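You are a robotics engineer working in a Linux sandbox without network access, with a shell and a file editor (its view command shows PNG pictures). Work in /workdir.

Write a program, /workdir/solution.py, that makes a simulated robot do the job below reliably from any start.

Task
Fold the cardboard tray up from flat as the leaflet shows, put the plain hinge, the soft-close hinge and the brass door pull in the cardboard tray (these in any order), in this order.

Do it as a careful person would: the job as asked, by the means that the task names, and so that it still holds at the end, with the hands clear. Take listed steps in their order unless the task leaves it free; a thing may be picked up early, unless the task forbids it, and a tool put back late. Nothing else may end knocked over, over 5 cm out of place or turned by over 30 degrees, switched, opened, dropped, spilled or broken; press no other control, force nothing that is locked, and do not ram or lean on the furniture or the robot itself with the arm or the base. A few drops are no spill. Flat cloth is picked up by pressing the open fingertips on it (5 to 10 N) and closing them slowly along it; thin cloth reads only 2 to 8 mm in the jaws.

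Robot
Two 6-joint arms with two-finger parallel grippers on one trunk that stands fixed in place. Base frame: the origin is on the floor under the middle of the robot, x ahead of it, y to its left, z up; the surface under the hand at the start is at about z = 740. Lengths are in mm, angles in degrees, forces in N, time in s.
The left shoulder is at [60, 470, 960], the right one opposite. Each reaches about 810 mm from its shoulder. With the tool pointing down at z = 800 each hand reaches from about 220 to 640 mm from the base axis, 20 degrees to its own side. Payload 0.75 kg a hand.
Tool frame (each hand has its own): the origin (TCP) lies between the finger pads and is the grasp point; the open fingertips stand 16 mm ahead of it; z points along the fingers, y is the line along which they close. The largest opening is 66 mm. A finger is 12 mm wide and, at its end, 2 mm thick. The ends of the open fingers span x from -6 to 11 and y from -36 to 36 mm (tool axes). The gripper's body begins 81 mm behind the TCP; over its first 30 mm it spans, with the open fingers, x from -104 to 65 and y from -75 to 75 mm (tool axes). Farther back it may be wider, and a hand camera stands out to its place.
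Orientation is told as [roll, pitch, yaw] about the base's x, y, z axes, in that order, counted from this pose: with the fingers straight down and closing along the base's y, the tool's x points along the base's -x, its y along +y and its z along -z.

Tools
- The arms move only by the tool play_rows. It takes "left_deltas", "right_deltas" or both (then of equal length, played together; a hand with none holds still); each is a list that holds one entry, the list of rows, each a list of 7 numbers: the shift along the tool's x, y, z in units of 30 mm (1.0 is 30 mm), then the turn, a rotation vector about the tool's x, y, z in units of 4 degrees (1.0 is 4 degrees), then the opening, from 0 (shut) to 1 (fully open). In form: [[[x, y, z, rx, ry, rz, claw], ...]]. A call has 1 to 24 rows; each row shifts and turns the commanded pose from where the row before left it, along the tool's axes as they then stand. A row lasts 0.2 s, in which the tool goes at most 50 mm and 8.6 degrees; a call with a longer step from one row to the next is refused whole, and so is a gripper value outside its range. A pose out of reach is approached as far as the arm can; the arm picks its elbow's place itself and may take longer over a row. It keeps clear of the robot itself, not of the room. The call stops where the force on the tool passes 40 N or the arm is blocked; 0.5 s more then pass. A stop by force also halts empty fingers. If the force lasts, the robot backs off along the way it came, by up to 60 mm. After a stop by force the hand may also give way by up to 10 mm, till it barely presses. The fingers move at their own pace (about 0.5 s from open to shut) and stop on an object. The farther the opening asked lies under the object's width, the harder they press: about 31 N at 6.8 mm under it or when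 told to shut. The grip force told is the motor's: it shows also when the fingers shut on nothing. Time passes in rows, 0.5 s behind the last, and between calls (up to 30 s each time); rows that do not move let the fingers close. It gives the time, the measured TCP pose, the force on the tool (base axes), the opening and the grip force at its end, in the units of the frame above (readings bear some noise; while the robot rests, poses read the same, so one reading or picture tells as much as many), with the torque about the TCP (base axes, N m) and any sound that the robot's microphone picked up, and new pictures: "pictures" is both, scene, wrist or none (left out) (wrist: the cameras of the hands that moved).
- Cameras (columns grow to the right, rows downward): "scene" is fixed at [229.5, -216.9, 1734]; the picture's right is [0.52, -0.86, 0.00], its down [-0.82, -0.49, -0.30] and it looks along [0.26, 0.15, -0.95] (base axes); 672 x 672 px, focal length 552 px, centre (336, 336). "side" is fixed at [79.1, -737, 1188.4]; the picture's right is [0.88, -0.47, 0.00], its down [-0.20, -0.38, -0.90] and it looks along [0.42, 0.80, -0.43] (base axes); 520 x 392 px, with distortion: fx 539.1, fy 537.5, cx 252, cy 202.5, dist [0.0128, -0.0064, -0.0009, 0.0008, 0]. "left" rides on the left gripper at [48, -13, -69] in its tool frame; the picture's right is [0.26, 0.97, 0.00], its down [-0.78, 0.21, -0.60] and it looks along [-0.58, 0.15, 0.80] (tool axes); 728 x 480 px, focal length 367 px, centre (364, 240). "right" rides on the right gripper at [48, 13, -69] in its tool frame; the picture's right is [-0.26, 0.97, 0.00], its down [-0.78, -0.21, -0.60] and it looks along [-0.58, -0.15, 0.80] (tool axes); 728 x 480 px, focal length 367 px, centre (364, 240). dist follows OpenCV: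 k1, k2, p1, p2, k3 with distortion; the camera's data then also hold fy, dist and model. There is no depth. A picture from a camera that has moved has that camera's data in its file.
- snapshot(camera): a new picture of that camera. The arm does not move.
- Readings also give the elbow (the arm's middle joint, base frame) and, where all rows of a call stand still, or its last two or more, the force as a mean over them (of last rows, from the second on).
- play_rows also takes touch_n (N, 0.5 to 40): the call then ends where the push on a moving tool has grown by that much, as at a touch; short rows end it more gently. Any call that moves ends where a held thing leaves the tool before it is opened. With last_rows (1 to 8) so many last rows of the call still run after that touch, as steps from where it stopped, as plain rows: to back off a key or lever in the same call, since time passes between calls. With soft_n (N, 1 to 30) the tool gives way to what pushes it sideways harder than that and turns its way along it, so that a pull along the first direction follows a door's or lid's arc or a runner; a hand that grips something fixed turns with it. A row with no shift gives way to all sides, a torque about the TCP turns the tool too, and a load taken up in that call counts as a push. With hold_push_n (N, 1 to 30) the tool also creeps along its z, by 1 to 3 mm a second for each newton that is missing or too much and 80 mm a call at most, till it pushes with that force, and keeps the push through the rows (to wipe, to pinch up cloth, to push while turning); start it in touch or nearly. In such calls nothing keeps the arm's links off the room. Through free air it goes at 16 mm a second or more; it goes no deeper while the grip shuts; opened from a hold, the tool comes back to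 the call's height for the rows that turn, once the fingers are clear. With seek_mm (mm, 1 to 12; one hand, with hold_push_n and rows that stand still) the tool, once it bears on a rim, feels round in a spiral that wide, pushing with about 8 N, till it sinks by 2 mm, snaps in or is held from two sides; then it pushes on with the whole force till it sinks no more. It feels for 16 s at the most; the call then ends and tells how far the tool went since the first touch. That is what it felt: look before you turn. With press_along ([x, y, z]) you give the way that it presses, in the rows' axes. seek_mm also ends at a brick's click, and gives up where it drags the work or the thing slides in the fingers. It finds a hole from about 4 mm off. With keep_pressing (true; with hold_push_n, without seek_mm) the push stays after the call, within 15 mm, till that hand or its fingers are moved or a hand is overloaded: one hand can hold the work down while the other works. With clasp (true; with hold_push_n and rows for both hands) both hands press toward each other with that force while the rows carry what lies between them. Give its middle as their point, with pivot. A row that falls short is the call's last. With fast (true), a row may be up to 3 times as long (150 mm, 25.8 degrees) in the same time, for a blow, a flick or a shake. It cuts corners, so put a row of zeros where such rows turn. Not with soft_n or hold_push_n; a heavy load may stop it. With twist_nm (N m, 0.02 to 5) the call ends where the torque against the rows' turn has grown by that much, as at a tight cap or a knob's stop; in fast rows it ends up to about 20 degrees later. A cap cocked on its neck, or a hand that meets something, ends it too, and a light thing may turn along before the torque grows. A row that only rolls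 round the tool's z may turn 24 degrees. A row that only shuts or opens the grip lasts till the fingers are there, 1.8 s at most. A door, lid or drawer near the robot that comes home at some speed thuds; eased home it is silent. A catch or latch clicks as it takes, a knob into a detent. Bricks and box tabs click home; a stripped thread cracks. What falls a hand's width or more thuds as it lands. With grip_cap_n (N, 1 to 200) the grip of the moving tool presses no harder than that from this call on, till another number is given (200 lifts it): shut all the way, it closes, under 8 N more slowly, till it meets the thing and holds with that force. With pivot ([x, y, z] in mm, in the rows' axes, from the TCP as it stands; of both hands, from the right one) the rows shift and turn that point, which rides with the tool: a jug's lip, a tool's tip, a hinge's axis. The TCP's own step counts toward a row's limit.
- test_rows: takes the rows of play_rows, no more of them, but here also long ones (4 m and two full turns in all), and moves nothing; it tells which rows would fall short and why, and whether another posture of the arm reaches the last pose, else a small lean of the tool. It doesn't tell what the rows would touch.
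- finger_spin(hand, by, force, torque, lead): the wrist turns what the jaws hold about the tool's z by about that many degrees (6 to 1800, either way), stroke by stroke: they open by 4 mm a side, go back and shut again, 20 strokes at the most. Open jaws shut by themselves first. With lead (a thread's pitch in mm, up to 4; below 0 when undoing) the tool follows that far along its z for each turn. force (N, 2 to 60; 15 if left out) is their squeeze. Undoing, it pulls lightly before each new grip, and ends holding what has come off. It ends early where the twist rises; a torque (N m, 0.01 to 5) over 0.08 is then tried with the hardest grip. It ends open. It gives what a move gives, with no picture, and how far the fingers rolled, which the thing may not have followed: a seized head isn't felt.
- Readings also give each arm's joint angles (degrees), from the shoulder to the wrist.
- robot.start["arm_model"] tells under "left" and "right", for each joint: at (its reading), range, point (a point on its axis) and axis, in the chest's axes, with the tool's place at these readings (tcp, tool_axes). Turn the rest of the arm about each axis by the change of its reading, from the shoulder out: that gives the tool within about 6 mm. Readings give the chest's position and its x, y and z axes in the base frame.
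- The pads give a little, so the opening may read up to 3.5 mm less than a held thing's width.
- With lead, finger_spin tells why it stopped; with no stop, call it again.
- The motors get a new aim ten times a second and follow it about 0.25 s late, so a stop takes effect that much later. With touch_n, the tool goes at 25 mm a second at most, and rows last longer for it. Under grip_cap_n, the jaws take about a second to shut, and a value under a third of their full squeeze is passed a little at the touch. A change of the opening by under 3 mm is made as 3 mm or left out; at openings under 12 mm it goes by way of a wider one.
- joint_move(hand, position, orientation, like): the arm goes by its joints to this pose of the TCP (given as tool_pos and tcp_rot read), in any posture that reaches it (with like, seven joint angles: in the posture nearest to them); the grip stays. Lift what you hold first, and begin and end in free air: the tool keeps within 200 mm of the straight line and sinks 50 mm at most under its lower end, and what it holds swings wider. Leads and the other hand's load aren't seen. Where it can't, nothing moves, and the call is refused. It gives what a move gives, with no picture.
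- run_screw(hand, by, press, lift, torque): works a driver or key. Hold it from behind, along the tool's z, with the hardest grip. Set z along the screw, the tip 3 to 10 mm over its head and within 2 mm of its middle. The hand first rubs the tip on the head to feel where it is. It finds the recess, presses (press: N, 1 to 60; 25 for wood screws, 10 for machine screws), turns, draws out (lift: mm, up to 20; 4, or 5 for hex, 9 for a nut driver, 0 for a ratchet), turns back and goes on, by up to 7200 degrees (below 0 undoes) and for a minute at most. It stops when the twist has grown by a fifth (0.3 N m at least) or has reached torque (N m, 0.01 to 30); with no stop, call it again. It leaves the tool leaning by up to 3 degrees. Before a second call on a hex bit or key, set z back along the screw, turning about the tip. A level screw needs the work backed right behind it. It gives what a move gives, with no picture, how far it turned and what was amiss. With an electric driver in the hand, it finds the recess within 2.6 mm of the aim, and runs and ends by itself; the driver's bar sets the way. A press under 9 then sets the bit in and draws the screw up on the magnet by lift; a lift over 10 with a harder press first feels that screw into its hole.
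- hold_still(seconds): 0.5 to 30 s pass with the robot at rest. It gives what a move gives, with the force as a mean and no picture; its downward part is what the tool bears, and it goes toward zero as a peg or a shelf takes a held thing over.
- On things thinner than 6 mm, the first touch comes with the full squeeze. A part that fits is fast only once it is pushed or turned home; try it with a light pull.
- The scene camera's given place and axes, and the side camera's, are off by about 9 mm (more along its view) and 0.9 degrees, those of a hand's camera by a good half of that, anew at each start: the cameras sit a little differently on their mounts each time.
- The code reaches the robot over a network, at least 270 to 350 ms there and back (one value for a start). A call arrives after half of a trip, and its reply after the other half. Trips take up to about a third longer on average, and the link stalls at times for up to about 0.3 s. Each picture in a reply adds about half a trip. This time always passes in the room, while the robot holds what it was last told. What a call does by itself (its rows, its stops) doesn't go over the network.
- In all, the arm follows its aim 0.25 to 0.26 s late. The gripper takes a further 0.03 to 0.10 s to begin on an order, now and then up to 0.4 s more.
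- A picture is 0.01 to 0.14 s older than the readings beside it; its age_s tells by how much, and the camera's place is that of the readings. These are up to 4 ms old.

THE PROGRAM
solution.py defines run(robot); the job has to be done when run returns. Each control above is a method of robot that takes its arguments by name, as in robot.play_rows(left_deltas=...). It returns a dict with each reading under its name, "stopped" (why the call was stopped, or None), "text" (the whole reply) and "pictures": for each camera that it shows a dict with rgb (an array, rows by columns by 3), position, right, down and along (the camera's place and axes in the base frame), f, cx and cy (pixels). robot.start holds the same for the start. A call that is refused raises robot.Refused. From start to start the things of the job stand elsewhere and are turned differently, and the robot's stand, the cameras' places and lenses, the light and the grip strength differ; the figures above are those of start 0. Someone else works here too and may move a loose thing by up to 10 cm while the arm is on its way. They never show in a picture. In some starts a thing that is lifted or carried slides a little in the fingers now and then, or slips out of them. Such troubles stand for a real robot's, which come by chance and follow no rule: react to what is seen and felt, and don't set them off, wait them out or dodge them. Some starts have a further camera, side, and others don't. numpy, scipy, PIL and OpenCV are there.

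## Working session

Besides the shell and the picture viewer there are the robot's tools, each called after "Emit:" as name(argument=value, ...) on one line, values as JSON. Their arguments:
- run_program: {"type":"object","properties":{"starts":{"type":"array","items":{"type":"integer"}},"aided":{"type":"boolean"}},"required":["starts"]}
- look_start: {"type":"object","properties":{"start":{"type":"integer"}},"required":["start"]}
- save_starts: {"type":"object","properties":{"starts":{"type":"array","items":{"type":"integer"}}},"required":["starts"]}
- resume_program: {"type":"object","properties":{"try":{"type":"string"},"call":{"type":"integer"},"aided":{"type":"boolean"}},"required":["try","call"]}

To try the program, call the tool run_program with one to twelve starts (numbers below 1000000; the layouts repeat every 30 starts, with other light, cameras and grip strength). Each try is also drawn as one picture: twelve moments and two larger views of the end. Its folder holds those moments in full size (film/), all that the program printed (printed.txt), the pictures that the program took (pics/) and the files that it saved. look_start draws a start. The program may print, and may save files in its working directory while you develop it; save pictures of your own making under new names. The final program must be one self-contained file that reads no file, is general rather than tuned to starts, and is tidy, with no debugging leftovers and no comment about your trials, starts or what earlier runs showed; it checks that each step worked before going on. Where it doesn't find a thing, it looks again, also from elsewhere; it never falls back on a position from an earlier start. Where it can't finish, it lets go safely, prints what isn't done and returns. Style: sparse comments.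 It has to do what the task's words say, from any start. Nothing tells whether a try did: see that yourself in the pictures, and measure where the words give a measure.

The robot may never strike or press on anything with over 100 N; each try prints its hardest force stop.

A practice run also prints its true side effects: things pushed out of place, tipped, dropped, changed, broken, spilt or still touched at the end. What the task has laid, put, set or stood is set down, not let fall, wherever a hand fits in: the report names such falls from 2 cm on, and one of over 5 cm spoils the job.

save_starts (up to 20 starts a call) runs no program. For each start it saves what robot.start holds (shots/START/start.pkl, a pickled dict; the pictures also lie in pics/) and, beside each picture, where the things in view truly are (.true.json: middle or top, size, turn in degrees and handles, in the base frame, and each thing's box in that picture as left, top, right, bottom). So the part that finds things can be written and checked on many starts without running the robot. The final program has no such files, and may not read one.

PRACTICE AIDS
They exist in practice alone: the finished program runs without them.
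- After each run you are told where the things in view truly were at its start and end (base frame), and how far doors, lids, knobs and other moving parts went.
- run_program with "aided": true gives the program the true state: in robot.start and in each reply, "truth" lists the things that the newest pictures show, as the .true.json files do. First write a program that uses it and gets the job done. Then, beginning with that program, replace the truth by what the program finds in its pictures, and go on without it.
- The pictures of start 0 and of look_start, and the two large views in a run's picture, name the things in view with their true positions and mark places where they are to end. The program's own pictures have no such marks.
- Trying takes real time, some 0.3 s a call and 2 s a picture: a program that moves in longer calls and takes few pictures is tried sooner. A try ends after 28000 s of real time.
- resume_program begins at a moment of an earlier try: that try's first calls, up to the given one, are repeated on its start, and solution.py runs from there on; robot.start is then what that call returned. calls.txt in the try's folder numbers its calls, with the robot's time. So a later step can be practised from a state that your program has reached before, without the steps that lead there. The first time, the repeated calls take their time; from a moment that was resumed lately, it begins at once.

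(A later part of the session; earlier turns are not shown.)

```bash
cd /workdir; cat src/a_base.py src/e_fold.py
```

```text
"""Folds the cardboard tray, then puts the two hinges and the door pull in it.

Units are mm, degrees and N. The tray's frame has x across it and y along it. A `side` is -1 for
the long wall nearer the robot and 1 for the other; an `end` is 1 on the left and -1 on the right.
"""
import collections
import contextlib
import itertools
import re

import cv2
import numpy as np
from scipy.optimize import least_squares
from scipy.spatial.transform import Rotation

TABLE = 740.0
AHEAD, LEFT, UP = np.eye(3)
ZERO = np.zeros(3)


class Setback(Exception):
    """A step did not go as planned and has to be taken up afresh."""


class GiveUp(Exception):
    """The job cannot be finished."""


def sin(a):
    return np.sin(np.radians(a))


def cos(a):
    return np.cos(np.radians(a))


def tan(a):
    return np.tan(np.radians(a))


def heading(v):
    return np.degrees(np.arctan2(v[1], v[0]))


def wrap(a, period=360):
    return (a + period / 2) % period - period / 2


def norm(v):
    return np.linalg.norm(v, axis=-1)


def unit(v):
    return np.asarray(v) / np.maximum(norm(v), 1e-9)[..., None]


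def turn(rotvec):
    return cv2.Rodrigues(np.radians(np.array(rotvec, float)))[0]


def turn_of(matrix):
    return Rotation.from_matrix(matrix).as_rotvec(degrees=True)


def on_table(p, height=0.0):
    return np.array([p[0], p[1], TABLE + height])


# ---------------------------------------------------------------- arms

JOINT_LOW = np.array([-175, -104, 2, -175, -105, -175.0])
JOINT_HIGH = np.array([175, 70, 178, 175, 126, 175.0])
STIFFNESS = np.array([43, 265, 227, 12, 60, 10.4])  # N m / rad
FRICTION_LAG = np.array([0.13, 0.66, 0.45, 0.17, 0.24, 0.2])
OPEN = 66


def tool_axes(pointing, closing, camera_side):
    z = unit(pointing)
    y = unit(closing - z * (z @ closing))
    if np.cross(y, z) @ camera_side < 0:
        y = -y
    return np.column_stack([np.cross(y, z), y, z])


def fingertip(finger=0, gap=OPEN):
    """The tip of finger -1 or 1 in the tool frame; 0 is the point between them."""
    return np.array([3.8, finger * gap / 2, 16.4])


TIP = fingertip()


def joint_margin(q):
    return -np.inf if q is None else min((q - JOINT_LOW).min(), (JOINT_HIGH - q).min())


class Arm:
    """Plans a hand's way in joint space, allowing for the joints' offsets, friction and give."""

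    def __init__(self, end, reply):
        self.end = end
        self.name = "left" if end > 0 else "right"
        self.shoulder = np.array([60.0, 470.0 * end, 960.0])
        self.offsets = np.zeros(6)
        self.mount, self.neutral = np.zeros(6), 0.0
        self.bias = np.array([0, -0.2, 0, 0, 0, 0.0])
        self.update(reply)
        self.command, self.gap = self.reading, min(self.width, OPEN)
        self.forget_plan()

    def update(self, reply):
        rpy = Rotation.from_euler("xyz", reply[self.name + "_tcp_rot"], degrees=True)
        self.reading = np.array(reply[self.name + "_tool_pos"], float), rpy.as_matrix() * [-1, 1, -1]
        self.q = self.ik(*self.reading, np.delete(reply[self.name + "_joint angles"], 2))
        self.width = reply[self.name + "_finger_gap"]
        self.grip = reply[self.name + "_finger_force"]

    def forget_plan(self):
        self.goal, self.way, self.sense, self.force = self.q.copy(), [], np.zeros(6), ZERO

    def chain(self, q):
        """The tool's pose, and each joint's axis with a point on it."""
        p, frame, joints = self.shoulder, np.eye(3), []
        roll = -self.end * UP
        links = ZERO, (60, 0, 300), (0, 0, 300), ZERO, ZERO, (0, 0, 200)
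        for angle, axis, link in zip(q, (roll, LEFT, LEFT, roll, LEFT, roll), links):
            joints.append((p, frame @ axis))
            frame = frame @ turn(axis * angle)
            p = p + frame @ link
        return p, frame, joints

    def fk(self, q):
        return self.chain(q)[:2]

    def ik(self, p, axes, near=None):
        wrist = p - 200 * axes[:, 2] - self.shoulder
        upper, crank, radius = np.hypot(60, 300), heading((300, 60)), norm(wrist[:2])
        c = (wrist @ wrist - upper ** 2 - 300 ** 2) / (600 * upper)
        if abs(c) > 1:
            return None
        bend = np.degrees(np.arccos(c))
        pitch = heading((wrist[2], radius)) - heading((upper + 300 * c, 300 * sin(bend)))
        m = (turn(UP * heading(wrist)) @ turn(LEFT * (pitch + bend))).T @ axes
        q = np.array([-self.end * heading(wrist), pitch - crank, bend + crank, -self.end * heading(m[:, 2]),
                      heading((m[2, 2], norm(m[:2, 2]))), -self.end * heading((-m[2, 0], m[2, 1]))])
        if near is None:
            return q
        postures = [near + wrap(p - near) for p in (q, q + [0, 0, 0, 180, -2 * q[4], 180])]
        return min(postures, key=lambda p: np.abs(p - near).sum())

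    def point(self, at=TIP):
        p, axes = self.fk(self.q + self.offsets)
        return p + axes @ at

    def planned(self, at=TIP):
        p, axes = self.fk(self.goal + self.offsets)
        return p + axes @ at, axes

    def reaches(self, p, axes, at=TIP, margin=4):
        return joint_margin(self.ik(p - axes @ at, axes)) > margin

    def solve(self, p, axes, at, near=None):
        q = self.ik(p - axes @ at, axes, None if near is None else near + self.offsets)
        if joint_margin(q) < -1:
            raise Setback(f"the {self.name} hand cannot reach {p.round()}")
        return q - self.offsets

    def add(self, q, gap=None, force=ZERO, at=TIP, resting=False):
        """Appends a waypoint at which `at` pushes with `force`."""
        p, axes, joints = self.chain(q)
        torque = np.array([np.cross(axis, p + axes @ at - origin) @ force for origin, axis in joints]) / 1000
        self.sense = np.zeros(6) if resting else np.clip(self.sense + (q - self.goal) / 0.15, -1, 1)
        self.goal, self.force = q, force
        self.gap = self.gap if gap is None else gap
        aim = q + FRICTION_LAG * self.sense + self.bias + np.degrees(torque / STIFFNESS)
        self.way.append((*self.fk(np.clip(aim, JOINT_LOW + 0.2, JOINT_HIGH - 0.2)), self.gap / OPEN))

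    def to(self, p, axes=None, at=TIP, gap=None, force=ZERO, step=30, rows=1, resting=False):
        """Takes `at` along a straight line to p."""
        p0, axes0 = self.planned(at)
        w = ZERO if axes is None else turn_of(axes0.T @ axes)
        force0 = self.force
        n = np.ceil(max(rows, norm(p - p0) / step, norm(w) / 6, norm(force - force0) / 3))
        for k in np.arange(1, n + 1) / n:
            q = self.solve(p0 + (p - p0) * k, axes0 @ turn(w * k), at, self.goal)
            self.add(q, gap, force0 + (force - force0) * k, at, resting)

    def by(self, shift, **options):
        self.to(self.planned()[0] + shift, **options)

    def aim_anew(self):
        miss = self.goal - self.q
        self.bias += miss
        self.sense = np.where(np.abs(miss) > 0.1, np.sign(miss), self.sense)
        self.add(self.goal)

    def swing(self, p, axes, at=TIP, gap=None):
        """Takes `at` to p by turning all joints evenly."""
        q0, q1 = self.goal, self.solve(p, axes, at)
        n = int(max(np.abs(q1 - q0) / [3, 3, 3, 5, 5, 7])) + 1
        for k in range(1, n + 1):
            self.add(q0 + (q1 - q0) * k / n, gap)

    def rows(self, waypoints):
        rows = []
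        for p, axes, claw in waypoints:
            p0, axes0 = self.command
            shift, w = axes0.T @ (p - p0), turn_of(axes0.T @ axes)
            n = int(max(norm(shift) / 48, norm(w) / 8.3)) + 1
            for k in range(n):
                rows.append(np.r_[turn(w * k / n).T @ shift / n / 30, w / n / 4, claw].tolist())
            self.command = p, axes
        return rows


class Rig:
    """Plays the arms' plans on the robot."""

    def __init__(self, robot):
        self.robot = robot
        self.arms = {end: Arm(end, robot.start) for end in (1, -1)}
        self.clicks = 0

    def note(self, reply):
        for arm in self.arms.values():
            arm.update(reply)
        self.clicks += sum(line.count("click") for line in reply["text"].split("\n") if "heard" in line)

    def play(self, waypoints, options):
        rows = {arm.name + "_deltas": arm.rows(way) for arm, way in waypoints.items()}
        count = max(map(len, rows.values()))
        for r in rows.values():
            r += [[0, 0, 0, 0, 0, 0, r[-1][6]]] * (count - len(r))
        for i in range(0, count, 24):
            reply = self.robot.play_rows(**{k: [r[i:i + 24]] for k, r in rows.items()}, **options)
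            self.note(reply)
            if reply["stopped"]:
                return reply["stopped"]
        return None

    def move(self, learn=True, carrying=False, **options):
        """Plays what is planned. Card that springs out of the fingers is no reason to stop."""
        todo = {arm: arm.way for arm in self.arms.values() if arm.way}
        moved = list(todo)
        while todo:
            stopped = self.play({arm: way[:24] for arm, way in todo.items()}, options)
            done = 24
            if stopped and (carrying or "left the tool" not in stopped):
                for arm in self.arms.values():
                    arm.command = arm.reading
                raise Setback(stopped.split(";")[0])
            if stopped:
                row = re.search(r"row (\d+)", stopped)
                done = int(row[1]) - 1 if row else 0
                for arm in self.arms.values():
                    way = todo.get(arm, [(*arm.command, arm.gap / OPEN)])
                    todo[arm] = way + way[-1:] * (done + 1 - len(way))
                    arm.command = arm.reading
            todo = {arm: way[done:] for arm, way in todo.items() if way[done:]}
        for arm in moved:
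            arm.way = []
            if learn and not arm.force.any():
                arm.bias += 0.7 * np.clip(arm.goal - arm.q, -1, 1) * np.abs(arm.sense)

    def arrive(self, arm, **options):
        """Plays a move that ends in free air, and corrects it until the hand is there."""
        self.move(learn=False, **options)
        for _ in range(2):
            if 2 < norm(arm.point() - arm.planned()[0]) < 15:
                arm.aim_anew()
                self.move(learn=False, **options)

    def wait(self, seconds):
        self.note(self.robot.hold_still(seconds=seconds))

    def picture(self, camera):
        return self.robot.snapshot(camera=camera)["pictures"][camera]


# ---------------------------------------------------------------- folding

HOME, HOME_YAW = np.array([402, 0, TABLE]), -7.5
HOLD = 14


def finger_toward(axes, direction, gap=OPEN):
    return fingertip(np.sign(axes[:, 1] @ direction), gap)


def flap_face(outer, top, inner, distance):
    """In the tray's y and z: a point on the inner wall's outer face, and the normal into that face."""
    def along(angle):
        return np.array([cos(angle), sin(angle)])

    last = outer + top + inner
    middle = [HALF_Y, CARD / 2] + 52 * along(outer) + 4.8 * along(outer + top) + distance * along(last)
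    return middle - CARD / 2 * along(last + 90), along(last + 90)


class Folder(Station):
    """Folds the tray: one hand holds it down while the other works at its own end."""

    def __init__(self, robot):
        super().__init__(robot)
        self.retries, self.raised, self.latched = 0, set(), set()

    def leaning(self, end, lean):
        return tool_axes(-UP - end * self.tray.y * tan(lean), self.tray.y, -self.tray.x)

    def expect(self, angles):
        self.tray = self.tray.bent(angles)

    def confirm(self, crease, least):
        if self.tray.angles[crease] < least:
            raise Setback(f"the {crease[0]} crease stands at only {self.tray.angles[crease]:.0f} degrees")

    def hold(self, end, spot, lean):
        """Holds the tray down at that spot for work at that end."""
        holder = self.arms[-end]
        self.lift(holder, 100)
        holder.swing(self.tray.at(*spot, 100), self.leaning(-end, lean), gap=0)
        self.inspect(end)
        if not self.in_place(35):
            raise Setback("the tray has left its working place")
        holder.to(self.tray.at(*spot, 12))
        self.move()
        holder.to(on_table(holder.planned()[0], CARD + 1), force=-UP * HOLD, resting=True)
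        self.move()
        self.inspect(end)

    def unpress(self, arm):
        p = arm.point()
        arm.to(p, force=-UP * 8, rows=3, resting=True)
        arm.to(p + UP * 12, rows=4)

    def release(self, end):
        holder = self.arms[-end]
        self.unpress(holder)
        self.lift(holder, 85)
        self.move()
        self.ready(holder)
        self.move()

    def peel(self, end, x, length, radius, top):
        """Presses a fingertip against a flat flap's far edge and carries that edge up."""
        arm, holder, outward = self.arms[end], self.arms[-end], self.tray.y * end
        axes, edge = self.leaning(end, 5), self.tray.at(x, end * length)
        at, push, sink = finger_toward(axes, outward), 4.5, (1, 2.2, 0.2, 3.2)[self.retries % 4]
        arm.swing(edge + outward * 4 + UP * 85, axes, at)
        arm.to(edge + outward * 4 + UP * 7, at=at)
        self.move()
        arm.to(edge + outward * 4 - UP * sink, at=at, step=3)
        self.move(learn=False)
        arm.to(edge - UP * sink, at=at, force=-outward * push, rows=6)
        holder.by(ZERO, force=-UP * HOLD + outward * push * 0.7, rows=6, resting=True)
        self.move()
        edge, angle = np.r_[arm.point(at)[:2], edge[2]], -np.degrees(sink / radius)
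        while angle < top:
            angle += np.degrees(np.interp(angle, [0, 8, 20], [0.5, 0.8, 2]) / radius)
            radial = outward * cos(angle) + UP * sin(angle)
            arm.add(arm.solve(edge + (radial - outward) * radius, axes, at, arm.goal), at=at,
                    force=-radial * push * np.interp(angle, [20, 50], [1, 0.7]))
        self.move()
        holder.by(ZERO, force=-UP * HOLD, resting=True)
        p = arm.point(at)
        arm.to(p + UP * 3, at=at, rows=3)
        arm.to(np.r_[(edge + outward * 15)[:2], p[2] + 8], at=at)
        self.move()

    def pinch(self, arm, p, axes, gaps):
        for gap in (*gaps, 0, 0, 0):
            arm.to(p, axes, gap=gap)
        self.move()
        if not 0.3 < arm.width < 6:
            raise Setback("the fingers missed the card")

    def wall_axes(self, side, angle):
        """The directions up a long wall and into the tray from it."""
        across = self.tray.x * side
        return across * cos(angle) + UP * sin(angle), UP * cos(angle) - across * sin(angle)

    def roll(self, side, end):
        """Takes a raised ear and bends its wall up with it."""
        arm, outward, root = self.arms[end], self.tray.y * end, self.tray.at(side * HALF_X, end * EAR_ROOT, CARD / 2)

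        def pose(angle):
            up, inward = self.wall_axes(side, angle)
            along = outward * cos(42) + inward * sin(42)
            return root + up * 28 + along * 44, tool_axes(-along * cos(25) - up * sin(25),
                                                          inward * cos(42) - outward * sin(42), self.tray.x * side)
< truncated lines 392-418 >
...      arm.to(p + inward * 20)
        self.move()
        arm.to(p - inward * 1.5, step=5)
        arm.by(ZERO, rows=8)
        self.move(learn=False)
        arm.to(p + inward * 20, step=8)
        self.expect({("wall", side): 20, ("ear", side, end): 7})

    def start_wall(self, side, end):
        """Gives a long wall enough of a bend for a finger to get under it."""
        wall, ear = ("wall", side), ("ear", side, end)
        self.hold(end, (side * 55, -end * 20), 30)
        if self.tray.angles[wall] < 15:
            if self.tray.angles[ear] < 9:
                self.peel(end, side * 90, EAR_END, EAR_END - EAR_ROOT, 46)
                self.inspect(end, ear)
                self.confirm(ear, 9)
            self.roll(side, end)
            self.inspect(end, wall, ear)
        if self.tray.angles[ear] > 12:
            self.flatten(side, end)
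            self.inspect(end, wall, ear)
        self.confirm(wall, 15)
        self.release(end)

    def raise_wall(self, side, end):
        """Bends a long wall well past upright, so that it springs back to upright."""
        arm, wall = self.arms[end], ("wall", side)
        self.hold(end, (-side * 15, -end * 68), 25)
        across, outward, lean = self.tray.x * side, self.tray.y * end, 18 if side > 0 else 14
        axes = tool_axes(-UP - across * tan(lean) - outward * tan(22 if side > 0 else 14), across, outward)
        at, root = finger_toward(axes, across), self.tray.at(side * HALF_X, end * 65)

        def contact(angle):
            up, inward = self.wall_axes(side, angle)
            along_finger = self.wall_axes(side, max(angle, 85 - lean))[0]
            return root + up * WALL - along_finger * 12 + (UP - inward) * CARD / 2

        arm.swing(root + across * 60 + UP * 85, axes, at)
        arm.to(root + across * 58 + UP * 12, at=at)
        self.move()
        for angle in np.linspace(26, 150 + 2 * side, 21):
            push = self.wall_axes(side, angle)[1] * np.interp(angle, [26, 40], [0, 1.8])
            arm.to(contact(angle), at=at, force=push, step=8)
        self.move()
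        self.wait(8)
        for angle in np.linspace(148, 70, 6):
            arm.to(contact(angle), at=at)
        self.expect({wall: 86, ("ear", side, end): -3, ("ear", side, -end): -3})
        self.inspect(end, wall)
        self.confirm(wall, max(80 - 3 * self.retries, 65))
        self.raised.add(side)
        self.release(end)

    def fold_ear(self, side, end):
        """Takes an ear from above and bends it well past square."""
        arm, ear, skew = self.arms[end], ("ear", side, end), 9 if side > 0 else 0
        outward, root = self.tray.y * end, self.tray.at(side * HALF_X, end * EAR_ROOT, CARD / 2)

        def pose(angle, wall=88):
            up, inward = self.wall_axes(side, wall)
            along, normal = outward * cos(angle) + inward * sin(angle), inward * cos(angle) - outward * sin(angle)
            return root + up * 32 + along * 48, tool_axes(along * tan(skew) - up, normal, along * side)

        start = self.tray.angles[ear]
        p, axes = pose(start)
        arm.swing(p + UP * 50, axes, gap=40)
        self.move()
        arm.to(p, step=15)
        self.move()
        self.pinch(arm, p, axes, (25, 10))
        for angle in np.linspace(start, 151, 27)[1:]:
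            arm.to(*pose(angle), force=unit(pose(angle + 1)[0] - pose(angle)[0]) * 0.4)
        self.move()
        self.wait(7)
        if arm.width < 0.3:
            raise Setback("the ear slipped out of the fingers")
        for angle in np.linspace(151, 86, 12)[1:]:
            arm.to(*pose(angle))
        arm.by(ZERO, gap=24, rows=3)
        self.expect({ear: 87})
        self.inspect(end)

    def fold_ears(self, end):
        self.hold(end, (0, -end * (135 if self.tray.angles["outer", -end] < 8 else 42)), 10)
        for side in (-1, 1):
            if self.tray.angles["ear", side, end] < 70:
                self.fold_ear(side, end)
        self.release(end)

    def rear(self, end):
        """Gets under a peeled end flap, stands it up and bends its inner wall over."""
        arm, outward, axes = self.arms[end], self.tray.y * end, self.leaning(end, 28)
        at = finger_toward(axes, outward)

        def reach(y, z, **options):
            arm.to(self.tray.at(0, end * y, z), at=at, **options)

        arm.swing(self.tray.at(0, end * 230, 70), axes, at)
        reach(226, 30)
        reach(224, 5, step=10)
        self.move()
        reach(207, 4, step=6)
        for outer, bend in ((3, 15), (20, 28), (45, 35), (70, 38), (90, 40), (90, 60), (90, 80), (90, 100), (90, 115)):
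            p, normal = flap_face(outer, bend / 2, bend / 2, 38)
            reach(*p, force=(outward * normal[0] + UP * normal[1]) * (0.5 if bend < 50 else 1.1), step=8)
        self.move()
        self.wait(4)
        for outer, bend in ((90, 90), (88, 62), (70, 58), (45, 55), (30, 50)):
            reach(*flap_face(outer, bend / 2, bend / 2, 38)[0], step=15)
        arm.by(outward * 15 + UP * 75)
        self.move()
        self.expect(flap_angles(end, 50, 64))

    def tuck(self, end):
        """Rolls the inner wall over the ears and down, with the other finger behind the outer wall.

        A flap that has sprung back from an earlier tuck is first stood up by that other finger.
        """
        arm, outward, outer = self.arms[end], self.tray.y * end, self.tray.angles["outer", end]

        def reach(y, z, lean, gap, finger=-1, **options):
            axes = self.leaning(end, lean)
            arm.to(self.tray.at(43, end * y, z), axes, finger_toward(axes, outward * finger, gap), gap, **options)

        axes = self.leaning(end, 25)
        arm.swing(self.tray.at(43, end * 180, 125), axes, finger_toward(axes, -outward))
        stages = [(90, bend) for bend in (110, 120, 130, 140, 150, 160, 172)]
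        if self.tray.bend(end) < 85:
            reach(180, 65, 25, OPEN, step=20)
            stages = [(50, 55), (70, 55), (90, 58), (90, 75), (90, 90), (90, 100)] + stages
        else:
            behind = HALF_Y + 52 * cos(outer) + 8
            reach(behind, 90, 20, OPEN, finger=1)
            reach(behind, max(52 * sin(outer) - 10, 4), 20, OPEN, finger=1, step=10)
            reach(HALF_Y + 12, 41, 20, OPEN, finger=1, step=6)
            for gap in (OPEN, 58, 50, 42, 36):
                reach(HALF_Y + 1, 41, 25, gap, finger=1, force=-outward * 1.5, step=4, rows=2)
        self.move()
        self.expect(flap_angles(end, 50, 105))
        for outer, bend in stages:
            top, lean = np.clip(bend - 128, 8, 54), np.interp(bend, [70, 115, 145, 170], [45, 25, 25, 0])
            # The finger goes deep and closes while rising, which keeps the tabs from jamming on the floor.
            p, normal = flap_face(outer, top, bend - top, np.interp(bend, [120, 150, 172], [30, 41, 32]))
            gap = (HALF_Y + CARD / 2 - p[0]) / cos(lean) + 3 * (bend < 140) if outer == 90 else OPEN
            # The outer wall must be upright before the inner one meets the ears, or it drags them in under it.
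            push = np.interp(bend, [100, 130], [0.9, 0])
            reach(*p, lean, gap, step=8, rows=4 if 105 < bend < 135 else 2,
                  force=UP * normal[1] * (bend < 150) - outward * push)
        self.move(learn=False)
        if arm.point()[2] > TABLE + 38:
            raise Setback("the inner wall did not go down")

    def squeeze(self, end):
        """Squeezes the tucked wall flat, which brings its tabs over their slots, and keeps a light pinch on it."""
        arm = self.arms[end]
        for _ in range(4):
            arm.by(ZERO, gap=0, rows=5)
            self.move(learn=False)
            if arm.width < 7:
                arm.by(ZERO, force=-UP * 3, rows=5)
                return self.move(grip_cap_n=6)
            arm.by(UP * 3, gap=arm.width + 4, rows=3)
        raise Setback("the inner wall does not close up")

    def latch(self, end):
        """The holder moves to the ridge of the pinched wall and presses the tabs home."""
        arm, holder, outward = self.arms[end], self.arms[-end], self.tray.y * end
        pointing = -UP + (self.tray.x * sin(58) + outward * cos(58)) * tan(35)
        ridge = self.tray.at(-52, end * 103, 55)
        pinched = self.tray.bent({("outer", end): 90, ("top", end): 65, ("inner", end): 114})
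        self.unpress(holder)
        self.lift(holder, 78)
        holder.to(ridge - outward * 90 + UP * 20, tool_axes(pointing, np.cross(pointing, outward), -outward))
        for offset, force in ((0.5, 19), (-2.5, 22), (3.5, 22), (0.5, 25)):
            if self.clicks:
                break
            holder.to(ridge + UP * 20)
            self.move()
            seen, share, _ = fit_tray(self.hand_view(holder), pinched, ridge, SPREAD, [("wall", -1)],
                                      (45, 30, 20, 12, 8, 5, 3, 3))
            if share > 0.5:
                ridge, pinched = on_table(seen.at(*pinched.local(ridge)), 55), seen
            holder.to(ridge + outward * offset + UP * 8, step=8)
            self.arrive(holder)
            holder.by(-UP * 8, step=3)
            holder.by(ZERO, force=-UP * force, rows=8, resting=True)
            self.move()
            self.unpress(holder)
            self.move()
        holder.by(UP * 10 - outward * 90)
        self.move()
        arm.by(ZERO, gap=OPEN, rows=4)
        self.lift(arm, 100)
        self.move(grip_cap_n=200)
        self.ready(holder)

    def close_end(self, end):
        outer, *_ = flap = ("outer", end), ("top", end), ("inner", end)
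        self.hold(end, (-25, -end * 42), 15)
        bend = self.tray.bend(end)
        if bend < 85 and self.tray.angles[outer] < max(25, 75 - bend):
            if bend < 10:
                self.peel(end, 0, FLAP_END, FLAP_END - TOP_ROOT - 2.4, 55)
                self.inspect(end, *flap)
                if self.tray.bend(end) < 10:
                    raise Setback("the end flap still lies flat")
            self.rear(end)
            self.inspect(end, *flap)
            self.confirm(outer, 25)
        self.clicks = 0
        self.tuck(end)
        self.squeeze(end)
        self.latch(end)
        if self.clicks or self.retries > 6:
            self.latched.add(end)
            self.expect(flap_angles(end, 90, 180))
        self.inspect(end, *flap)
        if end in self.open_ends():
            raise Setback("the tabs did not go home")

    def open_ends(self):
        return [end for end in self.arms if end not in self.latched or self.tray.angles["outer", end] < 82]

    def next_fold(self):
        """The leaflet's first step that is still to do, with its arguments."""
        angles = self.tray.angles
        if all(angle < 45 for crease, angle in angles.items() if crease[0] == "ear"):
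            for side in (-1, 1):
                if angles["wall", side] < 15 or angles["wall", side] < 60 and angles["ear", side, -side] > 15:
                    return self.start_wall, side, -side
            for side in (-1, 1):
                if side not in self.raised or angles["wall", side] < 60:
                    return self.raise_wall, side, -side
        for end in self.open_ends():
            if min(angles["ear", side, end] for side in (-1, 1)) < 70:
                return self.fold_ears, end
        return self.close_end, self.open_ends()[0]

    def review(self):
        """Looks at the creases afresh; a folded ear has no outline of its own to go by."""
        unsure = [crease for crease, angle in self.tray.angles.items() if crease[0] != "ear" or angle < 70]
        sights = [self.inspect(end, *[c for c in unsure if c[0] == "wall" or c[-1] == end]) for end in self.arms]
        for end in self.open_ends():
            if self.tray.angles["outer", end] > 12:
                self.tray = scan_crease(self.tray, ("outer", end), sights)

    def way_home(self):
        return np.r_[(HOME - self.tray.origin)[:2], 0, 0, 0, HOME_YAW - self.tray.yaw]

    def in_place(self, leeway):
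        motion = self.way_home()
        return norm(motion[:2]) < leeway and abs(motion[5]) < leeway / 3

    def drag_path(self, end, y, motion):
        """Poses of a fingertip that takes the tray through this motion, or None if they are out of reach."""
        tray, arm = self.tray, self.arms[end]
        stages = [tray.moved(motion * k, tray.origin)
                  for k in np.linspace(0, 1, int((norm(motion[:3]) + 2.5 * abs(motion[5])) / 7) + 2)]
        stances = [(0, 15, 0), (-25, 15, 0), (-25, 15, 40)]
        if max(tray.angles.values()) < 35:
            stances += [(-45, 25, 0), (-45, 25, 40), (-45, 35, 40)]
        for x, lean, spin in stances:
            axes = tray.axes.T @ turn(UP * spin * end) @ self.leaning(end, lean)
            path = [(stage.at(x, end * y, CARD + 1), stage.axes @ axes) for stage in stages]
            if all(arm.reaches(p + UP * height, a) for p, a in (path[0], path[-1]) for height in (0, 90)):
                return path
        return None

    def drag(self):
        """Slides the tray toward its working place under pressing fingertips; it takes two to turn it."""
        motion = self.way_home()
        spots = {end: 135 if self.tray.angles["outer", end] < 8 else 42 for end in self.arms}
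        paths = {self.arms[end]: self.drag_path(end, y, motion) for end, y in spots.items()}
        if not all(paths.values()) or sum(spots.values()) < 150:
            end, motion[5] = (1 if self.tray.origin[1] > 0 else -1), 0
            paths = {self.arms[end]: self.drag_path(end, 42, motion) or self.drag_path(end, spots[end], motion)}
        if not all(paths.values()):
            raise GiveUp("the tray is out of reach")
        for arm, ((p, axes), *_) in paths.items():
            arm.swing(p + UP * 90, axes, gap=0)
            arm.to(p + UP * 10)
        self.move()
        for arm, path in paths.items():
            arm.to(path[0][0], force=-UP * 8, resting=True)
        self.move()
        for arm, path in paths.items():
            for (before, _), (p, axes) in zip(path, path[1:]):
                arm.add(arm.solve(p, axes, TIP, arm.goal), force=-UP * 8 + unit(p - before) * 3.2)
        self.move()
        for arm in paths:
            self.unpress(arm)
        self.move()

    def tug(self, end, motion):
        """Slides the finished tray through a motion by an end wall."""
        arm, tray = self.arms[end], self.tray
        axes = tray.axes.T @ self.leaning(end, 0)
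        stages = [tray.moved(motion * k, tray.origin) for k in np.linspace(0, 1, 5)]
        path = [(stage.at(0, end * 103, 36), stage.axes @ axes) for stage in stages]
        arm.swing(path[0][0] + UP * 90, path[0][1], gap=36)
        arm.to(path[0][0] + UP * 35)
        self.arrive(arm)
        arm.to(path[0][0], step=12)
        arm.by(ZERO, gap=0, rows=6)
        for pose in path[1:]:
            arm.to(*pose, step=8)
        self.move(learn=False, grip_cap_n=12)
        arm.by(ZERO, gap=30, rows=4)
        self.lift(arm, 130)
        self.move(grip_cap_n=200)
```

```bash
cd /workdir; sed -n 108,145p src/e_fold.py; cat src/d_station.py src/g_job.py
```

```text
        def pose(angle):
            up, inward = self.wall_axes(side, angle)
            along = outward * cos(42) + inward * sin(42)
            return root + up * 28 + along * 44, tool_axes(-along * cos(25) - up * sin(25),
                                                          inward * cos(42) - outward * sin(42), self.tray.x * side)

        p, axes = pose(0)
        lower = finger_toward(axes, -UP)
        under = np.r_[(p + axes @ (lower - TIP))[:2], root[2] + 5]
        arm.swing(under + outward * 35 + UP * 50, axes, lower)
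        arm.to(under + outward * 35, at=lower)
        self.move()
        arm.to(under, at=lower, step=10)
        self.move()
        self.pinch(arm, p, axes, (50, 34, 18))
        for angle in range(5, 61, 5):
            arm.to(*pose(angle), force=self.wall_axes(side, angle)[1] * 1.5)
        self.move()
        for angle in range(55, 29, -5):
            arm.to(*pose(angle))
        arm.by(ZERO, gap=30, rows=3)
        arm.by(-arm.planned()[1][:, 2] * 45)
        self.move()
        self.expect({("wall", side): 28, ("ear", side, end): 20})

    def flatten(self, side, end):
        """Pushes a bent ear back into line with its wall."""
        arm, outward = self.arms[end], self.tray.y * end
        up, inward = self.wall_axes(side, self.tray.angles["wall", side])
        p = self.tray.at(side * HALF_X, end * (EAR_ROOT + 50), CARD / 2) + up * 22
        arm.swing(p + inward * 50, tool_axes(-UP - outward * tan(15), self.tray.x, outward), gap=0)
        arm.to(p + inward * 20)
        self.move()
        arm.to(p - inward * 1.5, step=5)
        arm.by(ZERO, rows=8)
        self.move(learn=False)
        arm.to(p + inward * 20, step=8)


# ---------------------------------------------------------------- the work station

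SPREAD = [5, 5, 1.2, 0.25, 0.25, 2]

# Fingertip's x, y and height from the middle of the blank's end; lean across and inward; spin.
CALIBRATION_POSES = [(0, 60, 230, 0, 10, 0), (0, 0, 75, 0, 10, 0), (-50, 20, 130, 10, 0, -45),
                     (-70, 0, 120, 0, 10, -90), (-30, 40, 110, -15, 25, -70), (-70, -40, 130, 25, 20, -90),
                     (30, 30, 130, 20, 5, 25), (10, 70, 120, -15, 25, 10)]


class Station(Rig):
    """Keeps the hands, the cameras and the tray in one frame."""

    def __init__(self, robot):
        super().__init__(robot)
        self.tray = Tray(np.array([440, 0, TABLE]), np.eye(3))
        self.scene_fix, self.edging = np.zeros(6), np.zeros((0, 3))

    def lift(self, arm, height):
        """Plans the way straight up; at the end of its reach the arm rises from the shoulder."""
        def low():
            return arm.planned()[0][2] < TABLE + height - 1

        if low():
            with contextlib.suppress(Setback):
                arm.to(on_table(arm.planned()[0], height))
        for _ in range(12):
            if low():
                arm.add(arm.goal + [0, -1.5, 0, 0, 1.5, 0])

    def stow(self, *arms):
        """Takes the hands out of the scene camera's way."""
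        for arm in arms or self.arms.values():
            self.lift(arm, 130)
            arm.swing(np.array([220, 520 * arm.end, 950]), tool_axes(-UP, LEFT, -AHEAD), gap=OPEN)
        self.move(learn=False)
        for arm in arms or self.arms.values():
            if norm(arm.point() - arm.planned()[0]) > 20:
                arm.command, arm.bias = arm.reading, np.zeros(6)

    def scene_view(self):
        picture = self.picture("scene")
        axes = np.column_stack([picture["right"], picture["down"], picture["along"]])
        return View(picture, neutral_warmth(picture), picture["position"] + self.scene_fix[:3],
                    turn(self.scene_fix[3:]) @ axes)

    def settle(self, tray, pivot):
        """Takes the tray as seen near the pivot, standing level."""
        axes = turn(UP * wrap(tray.yaw, 180))
        self.tray = Tray(pivot - axes @ (tray.local(pivot) * (1 if abs(wrap(tray.yaw)) < 90 else [-1, -1, 1])),
                         axes, tray.angles)

    def locate(self, view):
        """Finds the tray in the scene camera's view, wherever it lies."""
        flat = not any(self.tray.angles.values())
        tray = Tray(np.array([440, 0, TABLE]), np.eye(3) if flat else self.tray.axes, self.tray.angles)
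        tray, score = search_tray(view, tray, range(-88, 90, 4) if flat else range(-48, 49, 4), 270)
        tray, share, _ = fit_tray(view, tray, tray.origin, [10, 10, 0.1, 0.01, 0.01, 4], reaches=(6, 4, 3, 3))
        if score < 0.35 or share < 0.4:
            raise Setback("the scene camera does not show the tray")
        self.tray = tray

    def survey(self):
        self.stow()
        view = self.scene_view()
        self.locate(view)
        self.edging = find_edging(view, self.tray)
        return view

    def within_reach(self, arm, p, radius):
        away = (p - arm.shoulder) * [1, 1, 0]
        return p - unit(away) * max(0, norm(away) - radius)

    def calibration_shots(self, arm):
        shots, outward = [], self.tray.y * arm.end
        for x, y, height, across, inward, spin in CALIBRATION_POSES:
            p = self.within_reach(arm, self.tray.at(x, arm.end * (150 + y), height), 540)
            p[0] = np.clip(p[0], 300, 490)
            camera_side = turn(-UP * spin * arm.end) @ outward
            axes = tool_axes(-UP + self.tray.x * tan(across) - outward * tan(inward), np.cross(camera_side, UP),
                             camera_side)
            if arm.reaches(p, axes):
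                arm.swing(p, axes, gap=OPEN)
                self.move()
                shots.append((self.picture(arm.name), arm.q))
        self.stow(arm)
        return shots

    def calibrate(self):
        """Works out from pictures of the flat blank where the fingertips and the cameras truly are."""
        self.survey()
        before = self.tray
        shots = {arm: self.calibration_shots(arm) for arm in self.arms.values()}
        view = self.survey()
        if norm(self.tray.origin - before.origin) > 3 or abs(self.tray.yaw - before.yaw) > 1:
            raise Setback("the blank was moved")
        seen, calibration = self.tray, Calibration(shots, self.tray)
        for arm in shots:
            if calibration.add_hand(arm, shots[arm]) < 4:
                raise Setback(f"the {arm.name} camera shows too little of the blank")
        self.tray = calibration.tray
        seen = fit_tray(view, seen, seen.origin, [10, 10, 12, 0.6, 0.6, 2], reaches=(4, 3, 3))[0]
        correction = self.tray.axes @ seen.axes.T
        self.scene_fix = np.r_[self.tray.origin + correction @ (view.eye - seen.origin) - view.eye,
                               turn_of(correction)]

    def ready(self, arm):
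        """Plans the way to where the hand's camera shows its end of the tray."""
        outward = self.tray.y * arm.end
        p = self.within_reach(arm, self.tray.at(0, arm.end * 200, 115), 560)
        if norm(arm.planned()[0] - p) > 10 or arm.gap < OPEN:
            self.lift(arm, 85)
            arm.swing(p, tool_axes(-UP - outward * tan(5), self.tray.x, outward), gap=OPEN)

    def hand_view(self, arm):
        view, other = hand_view(arm, self.picture(arm.name), arm.q, arm.width), self.arms[-arm.end]
        view.hide_hand(*other.fk(other.q + other.offsets), other.width, slack=5)
        return view

    def inspect(self, end, *unsure):
        """Looks at one end of the tray and brings its pose and its creases up to date."""
        self.ready(self.arms[end])
        self.move()
        view, pivot, angles = self.hand_view(self.arms[end]), self.tray.at(0, end * 150), self.tray.angles
        view.hide(self.edging)
        creases = [c for c in angles if (c[0] == "wall" or c[-1] == end) and (angles[c] or c in unsure)]
        for search in (False, True):
            tray = search_tray(view, self.tray, range(-12, 13, 2), 45)[0] if search else self.tray
            for _ in range(2):
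                tray = Tray(on_table(tray.origin), turn(UP * tray.yaw), angles)
                for crease in unsure:
                    if crease[0] in ("wall", "ear", "outer"):
                        tray = scan_crease(tray, crease, [(view, tray)])
                tray, share, _ = fit_tray(view, tray, pivot, SPREAD, creases)
            if share > 0.55:
                self.settle(tray, pivot)
                return view, self.tray
        raise Setback("the tray is not where it was")


# ---------------------------------------------------------------- the job

class Job(Packer):
    def __init__(self, robot):
        super().__init__(robot)
        self.tries = collections.Counter()

    def let_go(self):
        """Puts back what a hand holds, frees both hands and raises them."""
        for arm in self.arms.values():
            arm.forget_plan()
        taken, self.taken = self.taken, None
        if taken and taken[0].width > 5:
            self.bring(*taken, over_walls=130)
            self.set_down(*taken)
        holders = [arm for arm in self.arms.values() if arm.width < 0.5 and arm.point()[2] < TABLE + 8]
        for arm in holders:
            arm.by(ZERO, force=-UP * 8, resting=True)
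        for arm in sorted(self.arms.values(), key=holders.__contains__):
            gap = 24 if arm.width < 3 else OPEN if self.open_ends() else arm.width + 13
            arm.by(ZERO, gap=0 if arm in holders else min(gap, OPEN), rows=4, resting=True)
            if arm.point()[2] < TABLE + 100:
                with contextlib.suppress(Setback):
                    arm.by(-arm.planned()[1][:, 2] * 40, step=10)
                self.lift(arm, 130)
            self.move(learn=False, grip_cap_n=200)

    def attempt(self, step, *arguments):
        """Does a step; after a setback, frees the hands and tells that it failed."""
        key = step.__name__, *arguments
        self.retries = self.tries[key]
        self.tries[key] += 1
        if self.retries >= 16:
            raise GiveUp(f"{step.__name__} does not succeed")
        try:
            step(*arguments)
            return True
        except Setback as setback:
            print(f"{step.__name__}: {setback}")
        self.persist(self.let_go)
        return False

    def persist(self, step):
        while not self.attempt(step):
            pass
        del self.tries[step.__name__,]

    def look_over(self):
        self.survey()
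        self.review()

    def work(self):
        self.persist(self.calibrate)
        self.persist(self.make_room)
        while self.open_ends() or self.lacking():
            while self.open_ends():
                if not self.attempt(*self.next_fold()):
                    for step in (self.look_over, self.make_room, self.review):
                        self.persist(step)
            self.persist(self.make_room)
            while self.lacking():
                self.attempt(self.pack)
                self.persist(self.make_room)
            self.persist(self.look_over)
            self.persist(self.take_stock)


def run(robot):
    job = Job(robot)
    try:
        job.work()
        print("The tray is folded and holds both hinges and the pull.")
    except (GiveUp, robot.Refused) as reason:
        with contextlib.suppress(GiveUp, robot.Refused):
            job.persist(job.let_go)
        undone = ["fold the tray"] * bool(job.open_ends()) + [f"put a {kind} in it" for kind in job.lacking()]
        print(f"Stopped, as {reason}. Not done: {', '.join(undone) or 'the last check'}.")
```

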